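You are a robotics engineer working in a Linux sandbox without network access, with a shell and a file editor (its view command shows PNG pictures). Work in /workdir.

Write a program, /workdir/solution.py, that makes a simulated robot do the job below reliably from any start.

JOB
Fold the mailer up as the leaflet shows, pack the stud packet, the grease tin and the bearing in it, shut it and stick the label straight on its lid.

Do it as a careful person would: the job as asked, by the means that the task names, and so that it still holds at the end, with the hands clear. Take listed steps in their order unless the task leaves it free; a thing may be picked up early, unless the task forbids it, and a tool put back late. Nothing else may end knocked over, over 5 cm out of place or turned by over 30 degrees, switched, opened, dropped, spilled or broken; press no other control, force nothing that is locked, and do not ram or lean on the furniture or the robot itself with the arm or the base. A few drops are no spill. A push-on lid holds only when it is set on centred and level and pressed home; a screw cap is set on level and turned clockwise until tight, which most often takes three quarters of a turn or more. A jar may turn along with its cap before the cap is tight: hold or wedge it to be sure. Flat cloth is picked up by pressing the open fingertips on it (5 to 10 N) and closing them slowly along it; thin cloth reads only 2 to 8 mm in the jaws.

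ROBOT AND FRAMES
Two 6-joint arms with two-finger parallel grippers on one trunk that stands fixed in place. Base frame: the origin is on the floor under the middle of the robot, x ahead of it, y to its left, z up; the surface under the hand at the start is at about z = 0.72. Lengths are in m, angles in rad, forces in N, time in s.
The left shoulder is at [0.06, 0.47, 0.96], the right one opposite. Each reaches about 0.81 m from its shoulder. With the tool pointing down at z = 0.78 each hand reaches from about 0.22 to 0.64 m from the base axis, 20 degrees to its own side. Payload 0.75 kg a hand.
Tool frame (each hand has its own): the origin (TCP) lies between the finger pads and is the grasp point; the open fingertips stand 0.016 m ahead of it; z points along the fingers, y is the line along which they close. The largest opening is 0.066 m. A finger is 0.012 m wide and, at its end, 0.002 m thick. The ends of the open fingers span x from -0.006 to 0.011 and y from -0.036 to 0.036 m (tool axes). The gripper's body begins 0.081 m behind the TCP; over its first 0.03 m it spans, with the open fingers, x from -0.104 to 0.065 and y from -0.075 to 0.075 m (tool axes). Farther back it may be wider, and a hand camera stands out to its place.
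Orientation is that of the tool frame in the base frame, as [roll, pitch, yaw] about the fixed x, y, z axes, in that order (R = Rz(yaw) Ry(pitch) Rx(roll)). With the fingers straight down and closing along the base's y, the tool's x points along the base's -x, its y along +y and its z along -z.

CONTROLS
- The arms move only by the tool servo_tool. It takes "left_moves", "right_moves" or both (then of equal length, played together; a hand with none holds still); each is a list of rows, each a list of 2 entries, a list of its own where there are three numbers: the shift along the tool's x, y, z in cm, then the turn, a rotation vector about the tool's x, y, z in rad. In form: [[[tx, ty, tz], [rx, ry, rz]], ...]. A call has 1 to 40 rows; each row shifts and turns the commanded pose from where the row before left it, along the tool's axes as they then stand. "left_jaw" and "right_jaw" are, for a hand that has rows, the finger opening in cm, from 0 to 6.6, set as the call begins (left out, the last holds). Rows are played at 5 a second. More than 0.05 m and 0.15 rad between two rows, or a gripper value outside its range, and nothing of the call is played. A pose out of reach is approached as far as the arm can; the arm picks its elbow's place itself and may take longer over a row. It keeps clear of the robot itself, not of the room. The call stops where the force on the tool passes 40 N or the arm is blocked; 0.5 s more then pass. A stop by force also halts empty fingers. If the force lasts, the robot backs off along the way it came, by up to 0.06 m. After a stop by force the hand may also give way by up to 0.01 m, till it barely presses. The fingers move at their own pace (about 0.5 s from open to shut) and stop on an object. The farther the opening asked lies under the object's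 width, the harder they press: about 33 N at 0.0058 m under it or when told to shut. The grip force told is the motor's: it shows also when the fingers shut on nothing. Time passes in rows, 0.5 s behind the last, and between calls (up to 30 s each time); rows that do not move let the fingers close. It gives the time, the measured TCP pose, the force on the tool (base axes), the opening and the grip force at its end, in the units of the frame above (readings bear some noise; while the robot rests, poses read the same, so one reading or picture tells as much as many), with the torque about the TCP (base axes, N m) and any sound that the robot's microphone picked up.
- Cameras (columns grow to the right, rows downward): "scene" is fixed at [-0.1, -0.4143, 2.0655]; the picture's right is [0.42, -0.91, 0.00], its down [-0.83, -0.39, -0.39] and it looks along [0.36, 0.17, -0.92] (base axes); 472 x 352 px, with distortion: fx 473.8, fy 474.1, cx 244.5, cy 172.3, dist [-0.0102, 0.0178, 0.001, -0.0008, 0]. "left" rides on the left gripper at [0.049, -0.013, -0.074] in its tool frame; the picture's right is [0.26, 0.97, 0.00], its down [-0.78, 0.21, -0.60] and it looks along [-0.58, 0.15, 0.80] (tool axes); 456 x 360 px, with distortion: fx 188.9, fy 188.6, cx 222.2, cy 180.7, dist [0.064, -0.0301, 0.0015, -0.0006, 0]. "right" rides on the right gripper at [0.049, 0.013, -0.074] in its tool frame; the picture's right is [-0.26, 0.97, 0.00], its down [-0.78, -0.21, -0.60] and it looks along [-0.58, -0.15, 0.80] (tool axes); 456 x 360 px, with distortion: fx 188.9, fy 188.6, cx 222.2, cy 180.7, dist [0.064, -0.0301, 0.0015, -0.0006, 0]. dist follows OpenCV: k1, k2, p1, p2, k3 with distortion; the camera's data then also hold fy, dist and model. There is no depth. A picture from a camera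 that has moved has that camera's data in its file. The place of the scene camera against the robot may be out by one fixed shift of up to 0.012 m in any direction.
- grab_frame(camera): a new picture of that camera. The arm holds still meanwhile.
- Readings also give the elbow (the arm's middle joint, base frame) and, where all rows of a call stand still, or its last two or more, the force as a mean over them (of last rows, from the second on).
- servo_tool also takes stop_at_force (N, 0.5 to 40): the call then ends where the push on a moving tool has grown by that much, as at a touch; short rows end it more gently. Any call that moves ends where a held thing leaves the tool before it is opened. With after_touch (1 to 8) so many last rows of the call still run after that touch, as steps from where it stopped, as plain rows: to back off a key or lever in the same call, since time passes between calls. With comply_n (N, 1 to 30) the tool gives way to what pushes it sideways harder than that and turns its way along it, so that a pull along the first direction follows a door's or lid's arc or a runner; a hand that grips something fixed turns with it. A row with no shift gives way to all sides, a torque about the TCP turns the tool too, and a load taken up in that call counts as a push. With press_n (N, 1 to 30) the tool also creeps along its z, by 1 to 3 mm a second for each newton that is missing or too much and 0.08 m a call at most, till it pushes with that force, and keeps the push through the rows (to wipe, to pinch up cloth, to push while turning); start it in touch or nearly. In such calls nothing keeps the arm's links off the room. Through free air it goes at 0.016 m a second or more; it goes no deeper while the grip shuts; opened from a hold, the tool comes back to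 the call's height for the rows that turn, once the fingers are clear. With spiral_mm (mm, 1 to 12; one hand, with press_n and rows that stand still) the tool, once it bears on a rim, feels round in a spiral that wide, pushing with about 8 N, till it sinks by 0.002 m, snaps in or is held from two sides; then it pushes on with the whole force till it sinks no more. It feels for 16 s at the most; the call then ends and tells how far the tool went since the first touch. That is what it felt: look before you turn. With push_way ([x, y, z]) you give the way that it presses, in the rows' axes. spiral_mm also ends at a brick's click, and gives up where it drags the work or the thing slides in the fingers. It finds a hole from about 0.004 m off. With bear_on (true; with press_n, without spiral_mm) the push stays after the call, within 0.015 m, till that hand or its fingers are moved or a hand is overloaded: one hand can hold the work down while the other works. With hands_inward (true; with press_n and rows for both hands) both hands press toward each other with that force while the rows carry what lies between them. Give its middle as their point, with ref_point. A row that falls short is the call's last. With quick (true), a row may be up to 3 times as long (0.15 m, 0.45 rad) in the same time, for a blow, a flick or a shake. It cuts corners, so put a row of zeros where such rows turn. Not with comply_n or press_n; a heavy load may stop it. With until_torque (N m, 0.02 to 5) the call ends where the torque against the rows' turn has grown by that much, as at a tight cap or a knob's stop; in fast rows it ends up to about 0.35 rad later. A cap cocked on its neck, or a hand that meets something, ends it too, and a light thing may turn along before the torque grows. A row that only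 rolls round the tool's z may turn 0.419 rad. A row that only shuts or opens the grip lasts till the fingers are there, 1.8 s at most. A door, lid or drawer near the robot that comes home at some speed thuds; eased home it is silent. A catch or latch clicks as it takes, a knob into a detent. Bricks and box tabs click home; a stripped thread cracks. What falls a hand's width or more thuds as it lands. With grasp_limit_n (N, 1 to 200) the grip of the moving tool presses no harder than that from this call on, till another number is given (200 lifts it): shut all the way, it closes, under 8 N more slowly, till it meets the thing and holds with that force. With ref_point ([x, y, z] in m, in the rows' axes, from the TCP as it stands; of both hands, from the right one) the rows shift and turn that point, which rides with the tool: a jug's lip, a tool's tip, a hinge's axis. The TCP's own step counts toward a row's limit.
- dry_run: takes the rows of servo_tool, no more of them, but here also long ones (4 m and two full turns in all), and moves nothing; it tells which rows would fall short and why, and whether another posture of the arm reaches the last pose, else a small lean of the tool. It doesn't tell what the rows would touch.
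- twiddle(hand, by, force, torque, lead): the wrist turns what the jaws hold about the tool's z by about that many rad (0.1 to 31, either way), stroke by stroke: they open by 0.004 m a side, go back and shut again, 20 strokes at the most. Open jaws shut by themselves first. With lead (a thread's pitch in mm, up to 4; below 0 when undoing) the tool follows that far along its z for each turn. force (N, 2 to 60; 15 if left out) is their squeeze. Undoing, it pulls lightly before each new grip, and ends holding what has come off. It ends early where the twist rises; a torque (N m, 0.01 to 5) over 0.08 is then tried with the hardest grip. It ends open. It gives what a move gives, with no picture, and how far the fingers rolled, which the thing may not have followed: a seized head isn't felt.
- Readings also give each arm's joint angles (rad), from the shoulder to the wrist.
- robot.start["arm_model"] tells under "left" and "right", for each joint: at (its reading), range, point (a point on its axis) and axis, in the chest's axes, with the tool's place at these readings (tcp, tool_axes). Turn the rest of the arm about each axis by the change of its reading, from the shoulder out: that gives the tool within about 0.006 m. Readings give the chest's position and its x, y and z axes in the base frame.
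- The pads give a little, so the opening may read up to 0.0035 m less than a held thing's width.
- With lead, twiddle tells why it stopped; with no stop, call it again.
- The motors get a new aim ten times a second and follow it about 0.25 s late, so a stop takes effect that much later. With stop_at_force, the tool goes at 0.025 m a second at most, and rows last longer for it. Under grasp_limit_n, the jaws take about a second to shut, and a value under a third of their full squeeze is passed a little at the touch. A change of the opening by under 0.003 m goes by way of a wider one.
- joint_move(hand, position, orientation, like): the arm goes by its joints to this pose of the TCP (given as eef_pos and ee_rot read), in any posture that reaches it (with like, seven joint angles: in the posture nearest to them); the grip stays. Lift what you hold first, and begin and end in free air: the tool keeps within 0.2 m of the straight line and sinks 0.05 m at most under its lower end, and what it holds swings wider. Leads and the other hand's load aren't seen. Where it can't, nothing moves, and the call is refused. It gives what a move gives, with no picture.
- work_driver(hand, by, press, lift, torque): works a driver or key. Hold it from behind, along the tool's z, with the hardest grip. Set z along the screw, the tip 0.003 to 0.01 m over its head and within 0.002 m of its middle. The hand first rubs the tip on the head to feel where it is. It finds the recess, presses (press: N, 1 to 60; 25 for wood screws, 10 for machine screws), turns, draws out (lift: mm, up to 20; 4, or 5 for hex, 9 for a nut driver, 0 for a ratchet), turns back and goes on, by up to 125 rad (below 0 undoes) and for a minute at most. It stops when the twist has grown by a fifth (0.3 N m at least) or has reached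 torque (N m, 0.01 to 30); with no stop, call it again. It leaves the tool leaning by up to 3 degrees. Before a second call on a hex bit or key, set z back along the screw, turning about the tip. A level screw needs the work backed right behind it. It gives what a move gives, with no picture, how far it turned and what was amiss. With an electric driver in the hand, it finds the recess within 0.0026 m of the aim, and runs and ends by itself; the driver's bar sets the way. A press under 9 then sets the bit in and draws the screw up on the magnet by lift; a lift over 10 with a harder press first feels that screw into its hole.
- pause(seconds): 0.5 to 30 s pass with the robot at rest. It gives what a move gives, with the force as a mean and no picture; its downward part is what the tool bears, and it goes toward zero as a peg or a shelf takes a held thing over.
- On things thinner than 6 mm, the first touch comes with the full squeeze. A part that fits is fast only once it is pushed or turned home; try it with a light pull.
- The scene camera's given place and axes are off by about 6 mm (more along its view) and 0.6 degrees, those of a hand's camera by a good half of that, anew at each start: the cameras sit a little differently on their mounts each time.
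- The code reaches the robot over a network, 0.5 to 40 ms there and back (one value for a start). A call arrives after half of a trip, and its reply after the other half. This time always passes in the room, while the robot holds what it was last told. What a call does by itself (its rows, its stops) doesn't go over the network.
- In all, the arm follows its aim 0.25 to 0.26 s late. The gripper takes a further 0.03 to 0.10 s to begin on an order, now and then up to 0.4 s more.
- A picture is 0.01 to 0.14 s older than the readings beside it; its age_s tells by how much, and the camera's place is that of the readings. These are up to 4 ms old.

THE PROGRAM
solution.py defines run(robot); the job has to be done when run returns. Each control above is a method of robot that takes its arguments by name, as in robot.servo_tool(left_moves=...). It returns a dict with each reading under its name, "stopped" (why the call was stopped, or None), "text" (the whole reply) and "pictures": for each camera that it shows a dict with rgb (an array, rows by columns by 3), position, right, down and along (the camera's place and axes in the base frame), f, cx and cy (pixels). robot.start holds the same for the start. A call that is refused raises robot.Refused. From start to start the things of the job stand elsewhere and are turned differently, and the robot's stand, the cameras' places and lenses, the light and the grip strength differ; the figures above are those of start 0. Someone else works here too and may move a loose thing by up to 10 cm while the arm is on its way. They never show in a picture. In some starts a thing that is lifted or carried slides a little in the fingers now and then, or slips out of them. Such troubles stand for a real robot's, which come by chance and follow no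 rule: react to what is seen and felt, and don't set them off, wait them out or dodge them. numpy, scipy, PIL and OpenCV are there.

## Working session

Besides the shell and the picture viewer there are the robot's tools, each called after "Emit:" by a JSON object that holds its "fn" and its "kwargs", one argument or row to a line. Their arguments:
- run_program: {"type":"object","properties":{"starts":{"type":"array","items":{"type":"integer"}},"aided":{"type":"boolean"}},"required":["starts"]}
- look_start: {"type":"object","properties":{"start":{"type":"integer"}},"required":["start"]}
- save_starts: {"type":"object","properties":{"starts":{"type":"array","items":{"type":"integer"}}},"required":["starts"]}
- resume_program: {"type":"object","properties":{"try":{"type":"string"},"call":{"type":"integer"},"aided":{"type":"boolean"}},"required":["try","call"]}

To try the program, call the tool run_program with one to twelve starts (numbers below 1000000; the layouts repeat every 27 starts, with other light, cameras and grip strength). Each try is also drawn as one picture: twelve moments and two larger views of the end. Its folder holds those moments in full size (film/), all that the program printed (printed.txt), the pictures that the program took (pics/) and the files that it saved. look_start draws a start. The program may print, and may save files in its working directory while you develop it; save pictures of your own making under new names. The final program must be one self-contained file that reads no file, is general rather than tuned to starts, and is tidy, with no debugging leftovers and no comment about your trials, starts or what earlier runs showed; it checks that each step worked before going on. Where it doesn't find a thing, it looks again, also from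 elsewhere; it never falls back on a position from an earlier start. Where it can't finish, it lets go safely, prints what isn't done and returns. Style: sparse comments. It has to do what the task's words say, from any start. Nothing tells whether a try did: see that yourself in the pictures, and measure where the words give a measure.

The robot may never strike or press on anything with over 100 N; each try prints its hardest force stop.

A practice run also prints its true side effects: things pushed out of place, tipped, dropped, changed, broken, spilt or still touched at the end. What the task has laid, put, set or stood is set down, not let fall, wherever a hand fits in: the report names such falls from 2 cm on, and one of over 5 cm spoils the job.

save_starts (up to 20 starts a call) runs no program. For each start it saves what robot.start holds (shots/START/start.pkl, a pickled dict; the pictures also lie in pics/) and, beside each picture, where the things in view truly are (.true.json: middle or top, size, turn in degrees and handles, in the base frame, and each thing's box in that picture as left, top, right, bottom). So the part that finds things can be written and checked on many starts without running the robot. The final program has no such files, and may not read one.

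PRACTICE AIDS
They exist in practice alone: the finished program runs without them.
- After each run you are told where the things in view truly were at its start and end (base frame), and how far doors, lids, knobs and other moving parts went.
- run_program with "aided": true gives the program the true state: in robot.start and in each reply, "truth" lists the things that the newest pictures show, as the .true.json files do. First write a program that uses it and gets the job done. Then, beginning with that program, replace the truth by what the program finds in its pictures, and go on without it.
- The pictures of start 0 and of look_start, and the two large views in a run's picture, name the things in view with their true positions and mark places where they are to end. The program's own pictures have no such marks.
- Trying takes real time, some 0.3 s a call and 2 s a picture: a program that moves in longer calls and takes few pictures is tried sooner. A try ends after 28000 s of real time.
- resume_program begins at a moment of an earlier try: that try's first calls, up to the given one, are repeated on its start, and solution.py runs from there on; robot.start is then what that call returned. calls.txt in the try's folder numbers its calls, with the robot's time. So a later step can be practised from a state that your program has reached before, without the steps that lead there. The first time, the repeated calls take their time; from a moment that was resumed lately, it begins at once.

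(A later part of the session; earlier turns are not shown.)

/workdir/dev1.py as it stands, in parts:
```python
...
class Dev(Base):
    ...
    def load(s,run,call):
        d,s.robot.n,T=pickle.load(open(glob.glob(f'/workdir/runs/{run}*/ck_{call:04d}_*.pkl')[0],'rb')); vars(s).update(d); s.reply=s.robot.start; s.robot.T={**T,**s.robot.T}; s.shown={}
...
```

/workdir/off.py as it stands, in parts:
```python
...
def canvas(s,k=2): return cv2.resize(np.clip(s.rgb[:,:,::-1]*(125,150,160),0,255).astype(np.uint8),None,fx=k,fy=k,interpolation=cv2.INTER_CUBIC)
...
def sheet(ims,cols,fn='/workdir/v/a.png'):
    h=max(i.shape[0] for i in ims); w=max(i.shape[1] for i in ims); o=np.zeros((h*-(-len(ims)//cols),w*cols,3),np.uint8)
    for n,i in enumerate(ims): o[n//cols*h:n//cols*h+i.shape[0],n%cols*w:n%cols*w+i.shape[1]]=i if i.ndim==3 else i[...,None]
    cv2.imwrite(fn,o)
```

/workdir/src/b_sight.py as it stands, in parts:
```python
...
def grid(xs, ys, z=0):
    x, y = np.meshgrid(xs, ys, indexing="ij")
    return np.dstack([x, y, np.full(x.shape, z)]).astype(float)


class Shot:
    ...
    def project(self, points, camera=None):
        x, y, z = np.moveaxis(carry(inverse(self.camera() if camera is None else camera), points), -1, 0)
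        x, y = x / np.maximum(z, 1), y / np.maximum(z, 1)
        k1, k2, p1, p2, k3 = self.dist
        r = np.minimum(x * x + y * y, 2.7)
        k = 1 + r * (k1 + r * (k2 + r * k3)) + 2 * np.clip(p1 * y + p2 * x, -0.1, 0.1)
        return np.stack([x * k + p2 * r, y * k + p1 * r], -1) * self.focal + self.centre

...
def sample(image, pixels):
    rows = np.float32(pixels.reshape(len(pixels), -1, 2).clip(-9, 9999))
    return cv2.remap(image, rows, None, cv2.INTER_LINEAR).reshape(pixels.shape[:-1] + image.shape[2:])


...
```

Emit:
{"fn": "run_program", "kwargs": {
  "starts": [1,5,7,8,14,20,24,26],
  "aided": true
}}

```text
start 1: the program ran to its end; ended at 66 s after 62 calls; force stops 0; side effects: none; picture: runs/060_start1/film.png
truly, at the start (base frame, m): mailer middle [0.423, -0.119, 0.721], turned 144.0 degrees; stud packet middle [0.329, 0.122, 0.728], turned 27.0 degrees; mailer inside top [0.421, -0.122, 0.723], turned 144.0 degrees; grease tin middle [0.534, 0.143, 0.728], turned 141.0 degrees; bearing middle [0.527, 0.051, 0.728], turned 105.0 degrees; label middle [0.251, -0.434, 0.795], turned -124.0 degrees; mailer left back ear middle [0.463, -0.247, 0.721], turned to 0.0 degrees (shut 90.0, open 0.0); mailer left lid wing middle [0.409, -0.309, 0.721], turned to 0.0 degrees (shut 90.0, open 0.0); mailer left wall top middle [0.547, -0.208, 0.721], turned to -0.0 degrees (shut 90.0, open 0.0); mailer left outer wall middle [0.52, -0.188, 0.721], turned to -0.0 degrees (shut 90.0, open 0.0); mailer left inner wall middle [0.574, -0.227, 0.721], turned to -0.0 degrees (shut 90.0, open 0.0); mailer back wall middle [0.375, -0.185, 0.721], turned to -0.0 degrees (shut 90.0, open 0.0); mailer lid middle [0.328, -0.251, 0.721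], turned to -0.0 degrees (shut 90.0, open 0.0); leaflet middle [0.553, -0.529, 0.863], turned -87.0 degrees; mailer tuck flap middle [0.284, -0.313, 0.721], turned to -0.0 degrees (shut 90.0, open 0.0); mailer left front ear middle [0.558, -0.116, 0.721], turned to -0.0 degrees (shut 90.0, open 0.0)
truly, at the end (base frame, m): mailer middle [0.423, -0.119, 0.721], turned 144.0 degrees; stud packet middle [0.329, 0.122, 0.728], turned 27.0 degrees; mailer inside top [0.421, -0.122, 0.723], turned 144.0 degrees; grease tin middle [0.534, 0.143, 0.728], turned 141.0 degrees; bearing middle [0.527, 0.051, 0.728], turned 105.0 degrees; label middle [0.251, -0.434, 0.795], turned -124.0 degrees; label feeder middle [0.289, -0.459, 0.757], turned -124.0 degrees; mailer right front ear middle [0.383, 0.01, 0.721], turned to -0.0 degrees (shut 90.0, open 0.0); mailer right inner wall middle [0.272, -0.01, 0.721], turned to -0.0 degrees (shut 90.0, open 0.0); mailer tuck flap middle [0.284, -0.313, 0.721], turned to -0.0 degrees (shut 90.0, open 0.0); mailer right wall top middle [0.299, -0.029, 0.721], turned to -0.0 degrees (shut 90.0, open 0.0); mailer right outer wall middle [0.327, -0.049, 0.721], turned to -0.0 degrees (shut 90.0, open 0.0); mailer lid middle [0.328, -0.251, 0.721], turned to -0.0 degrees (shut 90.0, open 0.0); mailer left lid wing middle [0.409, -0.309, 0.721], turned to 0.0 degrees (shut 90.0, open 0.0); mailer front wall middle [0.471, -0.052, 0.721], turned to 0.0 degrees (shut 90.0, open 0.0); mailer right lid wing middle [0.248, -0.193, 0.721], turned to 0.0 degrees (shut 90.0, open 0.0)
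truly, parts that move: mailer left back ear turns from 90 (shut) to 0 (open) degrees: 0 at the start, 0 to 0 on the way, 0 at the end; mailer left lid wing turns from 90 (shut) to 0 (open) degrees: 0 at the start, 0 to 0 on the way, 0 at the end; mailer left wall top turns from 90 (shut) to 0 (open) degrees: -0 at the start, -0 to -0 on the way, -0 at the end; mailer left outer wall turns from 90 (shut) to 0 (open) degrees: -0 at the start, -0 to -0 on the way, -0 at the end; mailer left inner wall turns from 90 (shut) to 0 (open) degrees: -0 at the start, -0 to -0 on the way, -0 at the end; mailer back wall turns from 90 (shut) to 0 (open) degrees: -0 at the start, -0 to -0 on the way, -0 at the end; mailer lid turns from 90 (shut) to 0 (open) degrees: -0 at the start, -0 to -0 on the way, -0 at the end; mailer tuck flap turns from 90 (shut) to 0 (open) degrees: -0 at the start, -0 to -0 on the way, -0 at the end

start 5: the program ran to its end; ended at 65 s after 62 calls; force stops 0; side effects: none; picture: runs/060_start5/film.png
truly, at the start (base frame, m): mailer middle [0.392, -0.089, 0.721], turned -123.0 degrees; stud packet middle [0.583, -0.002, 0.728], turned 4.0 degrees; mailer inside top [0.395, -0.092, 0.723], turned -123.0 degrees; grease tin middle [0.401, 0.13, 0.728], turned -134.0 degrees; bearing middle [0.351, 0.267, 0.728], turned -124.0 degrees; label middle [0.344, -0.453, 0.795], turned -81.0 degrees; mailer right lid wing middle [0.476, -0.261, 0.721], turned to 0.0 degrees (shut 90.0, open 0.0); mailer right back ear middle [0.402, -0.223, 0.721], turned to 0.0 degrees (shut 90.0, open 0.0); mailer left front ear middle [0.382, 0.045, 0.721], turned to -0.0 degrees (shut 90.0, open 0.0); label feeder middle [0.389, -0.447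, 0.757], turned -81.0 degrees; mailer right wall top middle [0.31, -0.218, 0.721], turned to -0.0 degrees (shut 90.0, open 0.0); mailer right outer wall middle [0.328, -0.19, 0.721], turned to -0.0 degrees (shut 90.0, open 0.0); mailer right inner wall middle [0.292, -0.246, 0.721], turned to -0.0 degrees (shut 90.0, open 0.0); mailer lid middle [0.529, -0.177, 0.721], turned to -0.0 degrees (shut 90.0, open 0.0); mailer back wall middle [0.461, -0.134, 0.721], turned to -0.0 degrees (shut 90.0, open 0.0); mailer front wall middle [0.323, -0.045, 0.721], turned to 0.0 degrees (shut 90.0, open 0.0)
truly, at the end (base frame, m): mailer middle [0.392, -0.089, 0.721], turned -123.0 degrees; stud packet middle [0.583, -0.002, 0.728], turned 4.0 degrees; mailer inside top [0.395, -0.092, 0.723], turned -123.0 degrees; grease tin middle [0.401, 0.13, 0.728], turned -134.0 degrees; bearing middle [0.351, 0.267, 0.728], turned -124.0 degrees; label middle [0.344, -0.453, 0.795], turned -81.0 degrees; label feeder middle [0.389, -0.447, 0.757], turned -81.0 degrees; mailer left inner wall middle [0.492, 0.067, 0.721], turned to -0.0 degrees (shut 90.0, open 0.0); mailer left back ear middle [0.518, -0.042, 0.721], turned to 0.0 degrees (shut 90.0, open 0.0); mailer left wall top middle [0.474, 0.04, 0.721], turned to -0.0 degrees (shut 90.0, open 0.0); mailer left outer wall middle [0.456, 0.011, 0.721], turned to -0.0 degrees (shut 90.0, open 0.0); mailer left lid wing middle [0.582, -0.093, 0.721], turned to 0.0 degrees (shut 90.0, open 0.0); mailer left front ear middle [0.382, 0.045, 0.721], turned to -0.0 degrees (shut 90.0, open 0.0); mailer back wall middle [0.461, -0.134, 0.721], turned to -0.0 degrees (shut 90.0, open 0.0); leaflet middle [0.576, -0.519, 0.863], turned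 -86.0 degrees; mailer lid middle [0.529, -0.177, 0.721], turned to -0.0 degrees (shut 90.0, open 0.0)
truly, parts that move: mailer right lid wing turns from 90 (shut) to 0 (open) degrees: 0 at the start, 0 to 0 on the way, 0 at the end; mailer right back ear turns from 90 (shut) to 0 (open) degrees: 0 at the start, 0 to 0 on the way, 0 at the end; mailer left front ear turns from 90 (shut) to 0 (open) degrees: -0 at the start, -0 to -0 on the way, -0 at the end; mailer right wall top turns from 90 (shut) to 0 (open) degrees: -0 at the start, -0 to -0 on the way, -0 at the end; mailer right outer wall turns from 90 (shut) to 0 (open) degrees: -0 at the start, -0 to -0 on the way, -0 at the end; mailer right inner wall turns from 90 (shut) to 0 (open) degrees: -0 at the start, -0 to -0 on the way, -0 at the end; mailer lid turns from 90 (shut) to 0 (open) degrees: -0 at the start, -0 to -0 on the way, -0 at the end; mailer back wall turns from 90 (shut) to 0 (open) degrees: -0 at the start, -0 to -0 on the way, -0 at the end

start 7: the program ran to its end; ended at 66 s after 62 calls; force stops 0; side effects: none; picture: runs/060_start7/film.png
truly, at the start (base frame, m): mailer middle [0.261, -0.042, 0.721], turned -78.0 degrees; stud packet middle [0.451, 0.242, 0.728], turned 135.0 degrees; mailer inside top [0.265, -0.041, 0.723], turned -78.0 degrees; grease tin middle [0.336, 0.195, 0.728], turned -89.0 degrees; bearing middle [0.57, 0.168, 0.728], turned -55.0 degrees; label middle [0.351, -0.337, 0.795], turned -102.0 degrees; mailer right outer wall middle [0.286, -0.158, 0.721], turned to -0.0 degrees (shut 90.0, open 0.0); mailer right back ear middle [0.362, -0.13, 0.721], turned to 0.0 degrees (shut 90.0, open 0.0); mailer right wall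 top middle [0.293, -0.192, 0.721], turned to -0.0 degrees (shut 90.0, open 0.0); mailer right inner wall middle [0.3, -0.224, 0.721], turned to -0.0 degrees (shut 90.0, open 0.0); mailer left lid wing middle [0.399, 0.089, 0.721], turned to 0.0 degrees (shut 90.0, open 0.0); mailer left back ear middle [0.317, 0.08, 0.721], turned to 0.0 degrees (shut 90.0, open 0.0); mailer back wall middle [0.341, -0.025, 0.721], turned to -0.0 degrees (shut 90.0, open 0.0); mailer left inner wall middle [0.222, 0.14, 0.721], turned to -0.0 degrees (shut 90.0, open 0.0); mailer right front ear middle [0.205, -0.164, 0.721], turned to -0.0 degrees (shut 90.0, open 0.0); mailer right lid wing middle [0.441, -0.105, 0.721], turned to 0.0 degrees (shut 90.0, open 0.0)
truly, at the end (base frame, m): mailer middle [0.261, -0.042, 0.721], turned -78.0 degrees; stud packet middle [0.451, 0.242, 0.728], turned 135.0 degrees; mailer inside top [0.265, -0.041, 0.723], turned -78.0 degrees; grease tin middle [0.336, 0.195, 0.728], turned -89.0 degrees; bearing middle [0.57, 0.168, 0.728], turned -55.0 degrees; label middle [0.351, -0.337, 0.795], turned -102.0 degrees; label feeder middle [0.395, -0.347, 0.757], turned -102.0 degrees; mailer left lid wing middle [0.399, 0.089, 0.721], turned to 0.0 degrees (shut 90.0, open 0.0); mailer right inner wall middle [0.3, -0.224, 0.721], turned to -0.0 degrees (shut 90.0, open 0.0); mailer right wall top middle [0.293, -0.192, 0.721], turned to -0.0 degrees (shut 90.0, open 0.0); mailer left back ear middle [0.317, 0.08, 0.721], turned to 0.0 degrees (shut 90.0, open 0.0); mailer right outer wall middle [0.286, -0.158, 0.721], turned to -0.0 degrees (shut 90.0, open 0.0); leaflet middle [0.56, -0.48, 0.863], turned -90.0 degrees; mailer left inner wall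 middle [0.222, 0.14, 0.721], turned to -0.0 degrees (shut 90.0, open 0.0); mailer right back ear middle [0.362, -0.13, 0.721], turned to 0.0 degrees (shut 90.0, open 0.0); mailer tuck flap middle [0.495, 0.008, 0.721], turned to -0.0 degrees (shut 90.0, open 0.0)
truly, parts that move: mailer right outer wall turns from 90 (shut) to 0 (open) degrees: -0 at the start, -0 to -0 on the way, -0 at the end; mailer right back ear turns from 90 (shut) to 0 (open) degrees: 0 at the start, 0 to 0 on the way, 0 at the end; mailer right wall top turns from 90 (shut) to 0 (open) degrees: -0 at the start, -0 to -0 on the way, -0 at the end; mailer right inner wall turns from 90 (shut) to 0 (open) degrees: -0 at the start, -0 to -0 on the way, -0 at the end; mailer left lid wing turns from 90 (shut) to 0 (open) degrees: 0 at the start, 0 to 0 on the way, 0 at the end; mailer left back ear turns from 90 (shut) to 0 (open) degrees: 0 at the start, 0 to 0 on the way, 0 at the end; mailer back wall turns from 90 (shut) to 0 (open) degrees: -0 at the start, -0 to -0 on the way, -0 at the end; mailer left inner wall turns from 90 (shut) to 0 (open) degrees: -0 at the start, -0 to -0 on the way, -0 at the end

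start 8: the program ran to its end; ended at 67 s after 62 calls; force stops 0; side effects: none; picture: runs/060_start8/film.png
truly, at the start (base frame, m): mailer middle [0.261, -0.126, 0.721], turned -96.0 degrees; stud packet middle [0.537, 0.092, 0.728], turned -168.0 degrees; mailer inside top [0.265, -0.127, 0.723], turned -96.0 degrees; grease tin middle [0.477, 0.227, 0.728], turned -127.0 degrees; bearing middle [0.232, 0.26, 0.728], turned 16.0 degrees; label middle [0.352, -0.443, 0.795], turned -72.0 degrees; mailer right lid wing middle [0.412, -0.242, 0.721], turned to 0.0 degrees (shut 90.0, open 0.0); mailer right back ear middle [0.329, -0.242, 0.721], turned to 0.0 degrees (shut 90.0, open 0.0); mailer lid middle [0.422, -0.144, 0.721], turned to -0.0 degrees (shut 90.0, open 0.0); mailer tuck flap middle [0.498, -0.152, 0.721], turned to -0.0 degrees (shut 90.0, open 0.0); label feeder middle [0.395, -0.43, 0.757], turned -72.0 degrees; mailer back wall middle [0.342, -0.135, 0.721], turned to -0.0 degrees (shut 90.0, open 0.0); mailer right outer wall middle [0.248, -0.245, 0.721], turned to -0.0 degrees (shut 90.0, open 0.0); mailer right wall top middle [0.244, -0.278, 0.721], turned to -0.0 degrees (shut 90.0, open 0.0); mailer right inner wall middle [0.241, -0.311, 0.721], turned to -0.0 degrees (shut 90.0, open 0.0); mailer left lid wing middle [0.433, -0.045, 0.721], turned to 0.0 degrees (shut 90.0, open 0.0)
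truly, at the end (base frame, m): mailer middle [0.261, -0.126, 0.721], turned -96.0 degrees; stud packet middle [0.537, 0.092, 0.728], turned -168.0 degrees; mailer inside top [0.265, -0.127, 0.723], turned -96.0 degrees; grease tin middle [0.477, 0.227, 0.728], turned -127.0 degrees; bearing middle [0.232, 0.26, 0.728], turned 16.0 degrees; label middle [0.352, -0.443, 0.795], turned -72.0 degrees; label feeder middle [0.395, -0.43, 0.757], turned -72.0 degrees; mailer left lid wing middle [0.433, -0.045, 0.721], turned to 0.0 degrees (shut 90.0, open 0.0); mailer right inner wall middle [0.241, -0.311, 0.721], turned to -0.0 degrees (shut 90.0, open 0.0); mailer left back ear middle [0.352, -0.028, 0.721], turned to 0.0 degrees (shut 90.0, open 0.0); leaflet middle [0.59, -0.489, 0.863], turned -88.0 degrees; mailer right wall top middle [0.244, -0.278, 0.721], turned to -0.0 degrees (shut 90.0, open 0.0); mailer right back ear middle [0.329, -0.242, 0.721], turned to 0.0 degrees (shut 90.0, open 0.0); mailer left inner wall middle [0.28, 0.058, 0.721], turned to -0.0 degrees (shut 90.0, open 0.0); mailer right lid wing middle [0.412, -0.242, 0.721], turned to 0.0 degrees (shut 90.0, open 0.0); mailer right outer wall middle [0.248, -0.245, 0.721], turned to -0.0 degrees (shut 90.0, open 0.0)
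truly, parts that move: mailer right lid wing turns from 90 (shut) to 0 (open) degrees: 0 at the start, 0 to 0 on the way, 0 at the end; mailer right back ear turns from 90 (shut) to 0 (open) degrees: 0 at the start, 0 to 0 on the way, 0 at the end; mailer lid turns from 90 (shut) to 0 (open) degrees: -0 at the start, -0 to -0 on the way, -0 at the end; mailer tuck flap turns from 90 (shut) to 0 (open) degrees: -0 at the start, -0 to -0 on the way, -0 at the end; mailer back wall turns from 90 (shut) to 0 (open) degrees: -0 at the start, -0 to -0 on the way, -0 at the end; mailer right outer wall turns from 90 (shut) to 0 (open) degrees: -0 at the start, -0 to -0 on the way, -0 at the end; mailer right wall top turns from 90 (shut) to 0 (open) degrees: -0 at the start, -0 to -0 on the way, -0 at the end; mailer right inner wall turns from 90 (shut) to 0 (open) degrees: -0 at the start, -0 to -0 on the way, -0 at the end

start 14: the program ran to its end; ended at 64 s after 62 calls; force stops 0; side effects: none; picture: runs/060_start14/film.png
truly, at the start (base frame, m): mailer middle [0.318, -0.216, 0.721], turned -79.0 degrees; stud packet middle [0.334, 0.094, 0.728], turned 142.0 degrees; mailer inside top [0.322, -0.216, 0.723], turned -79.0 degrees; grease tin middle [0.509, 0.23, 0.728], turned -134.0 degrees; bearing middle [0.427, 0.039, 0.728], turned 144.0 degrees; label middle [0.236, -0.539, 0.795], turned -98.0 degrees; leaflet middle [0.535, -0.544, 0.863], turned -89.0 degrees; mailer right inner wall middle [0.354, -0.399, 0.721], turned to -0.0 degrees (shut 90.0, open 0.0); mailer right wall top middle [0.348, -0.366, 0.721], turned to -0.0 degrees (shut 90.0, open 0.0); mailer left inner wall middle [0.282, -0.034, 0.721], turned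 to -0.0 degrees (shut 90.0, open 0.0); mailer right outer wall middle [0.341, -0.333, 0.721], turned to -0.0 degrees (shut 90.0, open 0.0); mailer left wall top middle [0.288, -0.067, 0.721], turned to -0.0 degrees (shut 90.0, open 0.0); mailer right back ear middle [0.418, -0.306, 0.721], turned to 0.0 degrees (shut 90.0, open 0.0); label feeder middle [0.281, -0.546, 0.757], turned -98.0 degrees; mailer left outer wall middle [0.295, -0.1, 0.721], turned to -0.0 degrees (shut 90.0, open 0.0); mailer right front ear middle [0.26, -0.338, 0.721], turned to -0.0 degrees (shut 90.0, open 0.0)
truly, at the end (base frame, m): mailer middle [0.318, -0.216, 0.721], turned -79.0 degrees; stud packet middle [0.334, 0.094, 0.728], turned 142.0 degrees; mailer inside top [0.322, -0.216, 0.723], turned -79.0 degrees; grease tin middle [0.509, 0.23, 0.728], turned -134.0 degrees; bearing middle [0.427, 0.039, 0.728], turned 144.0 degrees; label middle [0.236, -0.539, 0.795], turned -98.0 degrees; label feeder middle [0.281, -0.546, 0.757], turned -98.0 degrees; mailer left inner wall middle [0.282, -0.034, 0.721], turned to -0.0 degrees (shut 90.0, open 0.0); mailer left wall top middle [0.288, -0.067, 0.721], turned to -0.0 degrees (shut 90.0, open 0.0); mailer left outer wall middle [0.295, -0.1, 0.721], turned to -0.0 degrees (shut 90.0, open 0.0); mailer left back ear middle [0.376, -0.095, 0.721], turned to 0.0 degrees (shut 90.0, open 0.0); mailer right inner wall middle [0.354, -0.399, 0.721], turned to -0.0 degrees (shut 90.0, open 0.0); mailer right front ear middle [0.26, -0.338, 0.721], turned to -0.0 degrees (shut 90.0, open 0.0); mailer right wall top middle [0.348, -0.366, 0.721], turned to -0.0 degrees (shut 90.0, open 0.0); mailer left lid wing middle [0.458, -0.088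, 0.721], turned to 0.0 degrees (shut 90.0, open 0.0); mailer left front ear middle [0.218, -0.127, 0.721], turned to -0.0 degrees (shut 90.0, open 0.0)
truly, parts that move: mailer right inner wall turns from 90 (shut) to 0 (open) degrees: -0 at the start, -0 to -0 on the way, -0 at the end; mailer right wall top turns from 90 (shut) to 0 (open) degrees: -0 at the start, -0 to -0 on the way, -0 at the end; mailer left inner wall turns from 90 (shut) to 0 (open) degrees: -0 at the start, -0 to -0 on the way, -0 at the end; mailer right outer wall turns from 90 (shut) to 0 (open) degrees: -0 at the start, -0 to -0 on the way, -0 at the end; mailer left wall top turns from 90 (shut) to 0 (open) degrees: -0 at the start, -0 to -0 on the way, -0 at the end; mailer right back ear turns from 90 (shut) to 0 (open) degrees: 0 at the start, 0 to 0 on the way, 0 at the end; mailer left outer wall turns from 90 (shut) to 0 (open) degrees: -0 at the start, -0 to -0 on the way, -0 at the end; mailer right front ear turns from 90 (shut) to 0 (open) degrees: -0 at the start, -0 to -0 on the way, -0 at the end

start 20: the program ran to its end; ended at 64 s after 62 calls; force stops 0; side effects: none; picture: runs/060_start20/film.png
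truly, at the start (base frame, m): mailer middle [0.312, -0.093, 0.721], turned -106.0 degrees; stud packet middle [0.539, 0.233, 0.728], turned 145.0 degrees; mailer inside top [0.315, -0.094, 0.723], turned -106.0 degrees; grease tin middle [0.222, 0.139, 0.728], turned 31.0 degrees; bearing middle [0.398, 0.243, 0.728], turned -99.0 degrees; label middle [0.38, -0.383, 0.795], turned -105.0 degrees; mailer left inner wall middle [0.363, 0.085, 0.721], turned to -0.0 degrees (shut 90.0, open 0.0); mailer left wall top middle [0.354, 0.054, 0.721], turned to -0.0 degrees (shut 90.0, open 0.0); mailer left outer wall middle [0.344, 0.021, 0.721], turned to -0.0 degrees (shut 90.0, open 0.0); mailer left front ear middle [0.264, 0.032, 0.721], turned to -0.0 degrees (shut 90.0, open 0.0); mailer right outer wall middle [0.279, -0.208, 0.721], turned to -0.0 degrees (shut 90.0, open 0.0); mailer right back ear middle [0.36, -0.219, 0.721], turned to 0.0 degrees (shut 90.0, open 0.0); mailer back wall middle [0.391, -0.116, 0.721], turned to -0.0 degrees (shut 90.0, open 0.0); mailer right wall top middle [0.27, -0.24, 0.721], turned to -0.0 degrees (shut 90.0, open 0.0); mailer left back ear middle [0.419, -0.012, 0.721], turned to 0.0 degrees (shut 90.0, open 0.0); mailer right front ear middle [0.205, -0.175, 0.721], turned to -0.0 degrees (shut 90.0, open 0.0)
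truly, at the end (base frame, m): mailer middle [0.312, -0.093, 0.721], turned -106.0 degrees; stud packet middle [0.539, 0.233, 0.728], turned 145.0 degrees; mailer inside top [0.315, -0.094, 0.723], turned -106.0 degrees; grease tin middle [0.222, 0.139, 0.728], turned 31.0 degrees; bearing middle [0.398, 0.243, 0.728], turned -99.0 degrees; label middle [0.38, -0.383, 0.795], turned -105.0 degrees; label feeder middle [0.424, -0.395, 0.757], turned -105.0 degrees; staking punch middle [0.443, 0.436, 0.757], turned -90.0 degrees; mailer right lid wing middle [0.441, -0.233, 0.721], turned to 0.0 degrees (shut 90.0, open 0.0); mailer right inner wall middle [0.261, -0.272, 0.721], turned to -0.0 degrees (shut 90.0, open 0.0); mailer right back ear middle [0.36, -0.219, 0.721], turned to 0.0 degrees (shut 90.0, open 0.0); mailer right wall top middle [0.27, -0.24, 0.721], turned to -0.0 degrees (shut 90.0, open 0.0); mailer left inner wall middle [0.363, 0.085, 0.721], turned to -0.0 degrees (shut 90.0, open 0.0); staking punch middle [0.443, 0.482, 0.757], turned -90.0 degrees; mailer right outer wall middle [0.279, -0.208, 0.721], turned to -0.0 degrees (shut 90.0, open 0.0); leaflet middle [0.617, -0.499, 0.863], turned -88.0 degrees
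truly, parts that move: mailer left inner wall turns from 90 (shut) to 0 (open) degrees: -0 at the start, -0 to -0 on the way, -0 at the end; mailer left wall top turns from 90 (shut) to 0 (open) degrees: -0 at the start, -0 to -0 on the way, -0 at the end; mailer left outer wall turns from 90 (shut) to 0 (open) degrees: -0 at the start, -0 to -0 on the way, -0 at the end; mailer left front ear turns from 90 (shut) to 0 (open) degrees: -0 at the start, -0 to -0 on the way, -0 at the end; mailer right outer wall turns from 90 (shut) to 0 (open) degrees: -0 at the start, -0 to -0 on the way, -0 at the end; mailer right back ear turns from 90 (shut) to 0 (open) degrees: 0 at the start, 0 to 0 on the way, 0 at the end; mailer back wall turns from 90 (shut) to 0 (open) degrees: -0 at the start, -0 to -0 on the way, -0 at the end; mailer right wall top turns from 90 (shut) to 0 (open) degrees: -0 at the start, -0 to -0 on the way, -0 at the end

start 24: the program ran to its end; ended at 68 s after 62 calls; force stops 0; side effects: none; picture: runs/060_start24/film.png
truly, at the start (base frame, m): mailer middle [0.319, -0.187, 0.721], turned -89.0 degrees; stud packet middle [0.252, 0.126, 0.728], turned -154.0 degrees; mailer inside top [0.323, -0.187, 0.723], turned -89.0 degrees; grease tin middle [0.348, 0.083, 0.728], turned 125.0 degrees; bearing middle [0.57, 0.077, 0.728], turned 94.0 degrees; label middle [0.221, -0.482, 0.795], turned -93.0 degrees; mailer right back ear middle [0.401, -0.293, 0.721], turned to 0.0 degrees (shut 90.0, open 0.0); mailer right lid wing middle [0.483, -0.284, 0.721], turned to 0.0 degrees (shut 90.0, open 0.0); mailer right outer wall middle [0.32, -0.306, 0.721], turned to -0.0 degrees (shut 90.0, open 0.0); mailer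 right wall top middle [0.321, -0.34, 0.721], turned to -0.0 degrees (shut 90.0, open 0.0); mailer right inner wall middle [0.321, -0.372, 0.721], turned to -0.0 degrees (shut 90.0, open 0.0); mailer back wall middle [0.401, -0.186, 0.721], turned to -0.0 degrees (shut 90.0, open 0.0); mailer lid middle [0.481, -0.184, 0.721], turned to -0.0 degrees (shut 90.0, open 0.0); mailer left inner wall middle [0.316, -0.001, 0.721], turned to -0.0 degrees (shut 90.0, open 0.0); leaflet middle [0.52, -0.549, 0.863], turned -88.0 degrees; mailer left wall top middle [0.317, -0.034, 0.721], turned to -0.0 degrees (shut 90.0, open 0.0)
truly, at the end (base frame, m): mailer middle [0.319, -0.187, 0.721], turned -89.0 degrees; stud packet middle [0.252, 0.126, 0.728], turned -154.0 degrees; mailer inside top [0.323, -0.187, 0.723], turned -89.0 degrees; grease tin middle [0.348, 0.083, 0.728], turned 125.0 degrees; bearing middle [0.57, 0.077, 0.728], turned 94.0 degrees; label middle [0.221, -0.482, 0.795], turned -93.0 degrees; label feeder middle [0.266, -0.485, 0.757], turned -93.0 degrees; mailer left inner wall middle [0.316, -0.001, 0.721], turned to -0.0 degrees (shut 90.0, open 0.0); mailer left wall top middle [0.317, -0.034, 0.721], turned to -0.0 degrees (shut 90.0, open 0.0); mailer right inner wall middle [0.321, -0.372, 0.721], turned to -0.0 degrees (shut 90.0, open 0.0); mailer left outer wall middle [0.317, -0.068, 0.721], turned to -0.0 degrees (shut 90.0, open 0.0); mailer left front ear middle [0.237, -0.08, 0.721], turned to -0.0 degrees (shut 90.0, open 0.0); mailer right wall top middle [0.321, -0.34, 0.721], turned to -0.0 degrees (shut 90.0, open 0.0); mailer right front ear middle [0.24, -0.295, 0.721], turned to -0.0 degrees (shut 90.0, open 0.0); mailer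 right outer wall middle [0.32, -0.306, 0.721], turned to -0.0 degrees (shut 90.0, open 0.0); mailer left back ear middle [0.398, -0.078, 0.721], turned to 0.0 degrees (shut 90.0, open 0.0)
truly, parts that move: mailer right back ear turns from 90 (shut) to 0 (open) degrees: 0 at the start, 0 to 0 on the way, 0 at the end; mailer right lid wing turns from 90 (shut) to 0 (open) degrees: 0 at the start, 0 to 0 on the way, 0 at the end; mailer right outer wall turns from 90 (shut) to 0 (open) degrees: -0 at the start, -0 to -0 on the way, -0 at the end; mailer right wall top turns from 90 (shut) to 0 (open) degrees: -0 at the start, -0 to -0 on the way, -0 at the end; mailer right inner wall turns from 90 (shut) to 0 (open) degrees: -0 at the start, -0 to -0 on the way, -0 at the end; mailer back wall turns from 90 (shut) to 0 (open) degrees: -0 at the start, -0 to -0 on the way, -0 at the end; mailer lid turns from 90 (shut) to 0 (open) degrees: -0 at the start, -0 to -0 on the way, -0 at the end; mailer left inner wall turns from 90 (shut) to 0 (open) degrees: -0 at the start, -0 to -0 on the way, -0 at the end

start 26: the program ran to its end; ended at 64 s after 62 calls; force stops 0; side effects: none; picture: runs/060_start26/film.png
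truly, at the start (base frame, m): mailer middle [0.263, -0.113, 0.721], turned -96.0 degrees; stud packet middle [0.523, 0.064, 0.728], turned -93.0 degrees; mailer inside top [0.267, -0.113, 0.723], turned -96.0 degrees; grease tin middle [0.322, 0.217, 0.728], turned -59.0 degrees; bearing middle [0.452, 0.058, 0.728], turned 53.0 degrees; label middle [0.287, -0.48, 0.795], turned -115.0 degrees; mailer right lid wing middle [0.414, -0.228, 0.721], turned to 0.0 degrees (shut 90.0, open 0.0); mailer left inner wall middle [0.282, 0.072, 0.721], turned to -0.0 degrees (shut 90.0, open 0.0); mailer right back ear middle [0.332, -0.228, 0.721], turned to 0.0 degrees (shut 90.0, open 0.0); mailer left wall top middle [0.279, 0.039, 0.721], turned to -0.0 degrees (shut 90.0, open 0.0); mailer left back ear middle [0.354, -0.014, 0.721], turned to 0.0 degrees (shut 90.0, open 0.0); mailer left outer wall middle [0.275, 0.006, 0.721], turned to -0.0 degrees (shut 90.0, open 0.0); mailer left lid wing middle [0.435, -0.031, 0.721], turned to 0.0 degrees (shut 90.0, open 0.0); mailer lid middle [0.425, -0.129, 0.721], turned to -0.0 degrees (shut 90.0, open 0.0); mailer tuck flap middle [0.501, -0.137, 0.721], turned to -0.0 degrees (shut 90.0, open 0.0); leaflet middle [0.573, -0.496, 0.863], turned -102.0 degrees
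truly, at the end (base frame, m): mailer middle [0.263, -0.113, 0.721], turned -96.0 degrees; stud packet middle [0.523, 0.064, 0.728], turned -93.0 degrees; grease tin middle [0.322, 0.217, 0.728], turned -59.0 degrees; bearing middle [0.452, 0.058, 0.728], turned 53.0 degrees; label middle [0.287, -0.48, 0.795], turned -115.0 degrees; label feeder middle [0.328, -0.499, 0.757], turned -115.0 degrees; mailer left lid wing middle [0.435, -0.031, 0.721], turned to 0.0 degrees (shut 90.0, open 0.0); mailer left back ear middle [0.354, -0.014, 0.721], turned to 0.0 degrees (shut 90.0, open 0.0); mailer tuck flap middle [0.501, -0.137, 0.721], turned to -0.0 degrees (shut 90.0, open 0.0); mailer left inner wall middle [0.282, 0.072, 0.721], turned to -0.0 degrees (shut 90.0, open 0.0); mailer lid middle [0.425, -0.129, 0.721], turned to -0.0 degrees (shut 90.0, open 0.0); mailer left wall top middle [0.279, 0.039, 0.721], turned to -0.0 degrees (shut 90.0, open 0.0); mailer right inner wall middle [0.244, -0.297, 0.721], turned to -0.0 degrees (shut 90.0, open 0.0); mailer left outer wall middle [0.275, 0.006, 0.721], turned to -0.0 degrees (shut 90.0, open 0.0); mailer back wall middle [0.345, -0.121, 0.721], turned to -0.0 degrees (shut 90.0, open 0.0); leaflet middle [0.573, -0.496, 0.863], turned -102.0 degrees
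truly, parts that move: mailer right lid wing turns from 90 (shut) to 0 (open) degrees: 0 at the start, 0 to 0 on the way, 0 at the end; mailer left inner wall turns from 90 (shut) to 0 (open) degrees: -0 at the start, -0 to -0 on the way, -0 at the end; mailer right back ear turns from 90 (shut) to 0 (open) degrees: 0 at the start, 0 to 0 on the way, 0 at the end; mailer left wall top turns from 90 (shut) to 0 (open) degrees: -0 at the start, -0 to -0 on the way, -0 at the end; mailer left back ear turns from 90 (shut) to 0 (open) degrees: 0 at the start, 0 to 0 on the way, 0 at the end; mailer left outer wall turns from 90 (shut) to 0 (open) degrees: -0 at the start, -0 to -0 on the way, -0 at the end; mailer left lid wing turns from 90 (shut) to 0 (open) degrees: 0 at the start, 0 to 0 on the way, 0 at the end; mailer lid turns from 90 (shut) to 0 (open) degrees: -0 at the start, -0 to -0 on the way, -0 at the end
```

```bash
cd /workdir; for d in $(ls -d runs/* | tail -8); do echo $d; cat $d/out.txt; done
```

```text
runs/060_start1
  adjust 16 rms 0.71 prior 0.77 M(5 -7 1)
  adjust 16 rms 0.71 prior 0.77 M(5 -7 1)
runs/060_start14
  adjust 16 rms 0.59 prior 0.56 M(-1 -11 0)
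  adjust 16 rms 0.59 prior 0.56 M(-1 -11 0)
runs/060_start20
  adjust 15 rms 0.61 prior 0.58 M(-2 4 0)
  adjust 16 rms 0.62 prior 0.58 M(-2 4 0)
runs/060_start24
  adjust 16 rms 0.66 prior 0.63 M(-2 5 0)
  adjust 16 rms 0.66 prior 0.63 M(-2 5 0)
runs/060_start26
  adjust 16 rms 0.58 prior 0.65 M(4 -3 -1)
  adjust 16 rms 0.57 prior 0.66 M(4 -3 -1)
runs/060_start5
  adjust 16 rms 0.65 prior 0.62 M(-10 3 0)
  adjust 16 rms 0.65 prior 0.63 M(-10 3 0)
runs/060_start7
  adjust 16 rms 0.47 prior 0.58 M(2 -1 0)
  adjust 16 rms 0.48 prior 0.58 M(2 -1 0)
runs/060_start8
  adjust 15 rms 0.64 prior 0.58 M(0 -1 0)
  adjust 16 rms 0.64 prior 0.58 M(0 -1 0)
```

```bash
cd /workdir && cat > /tmp/t.py <<'E'
import sys,time; sys.path.insert(0,'/workdir')
from off import *
ims=[];big=[]
for st in (1,5,7,8,14,20,24,26):
    S,T=pickle.load(open(f'runs/060_start{st}/S.pkl','rb')); row=[]
    for _,s in S: s.rgb=np.float32(s.rgb)
    for n in ('grease tin','bearing','stud packet'):
        c=np.array(T[n]['centre'])*1000; G=grid(c[0]-np.arange(-50,50,.67),c[1]-np.arange(-50,50,.67),16)
        sv=[s for k,s in S if k=='survey' and s.arm.name=='left']; sv=sorted(sv,key=lambda s:-sample(s.rgb,s.project(G)).mean())[:2]
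        for s in sv+[s for k,s in S if k==n]: ims.append(np.uint8(np.clip(sample(s.rgb,s.project(G))[:,:,::-1]*(125,150,160),0,255)))
    if st==20: big=[canvas(s,1)[::-1,::-1] for k,s in S if k=='survey'][:3]
sheet(ims,9); a=cv2.imread('v/a.png'); cv2.imwrite('v/a.png',np.vstack([a,np.hstack(big)[:,:a.shape[1]]]))
E
python3 /tmp/t.py
```

```text
(no output)
```

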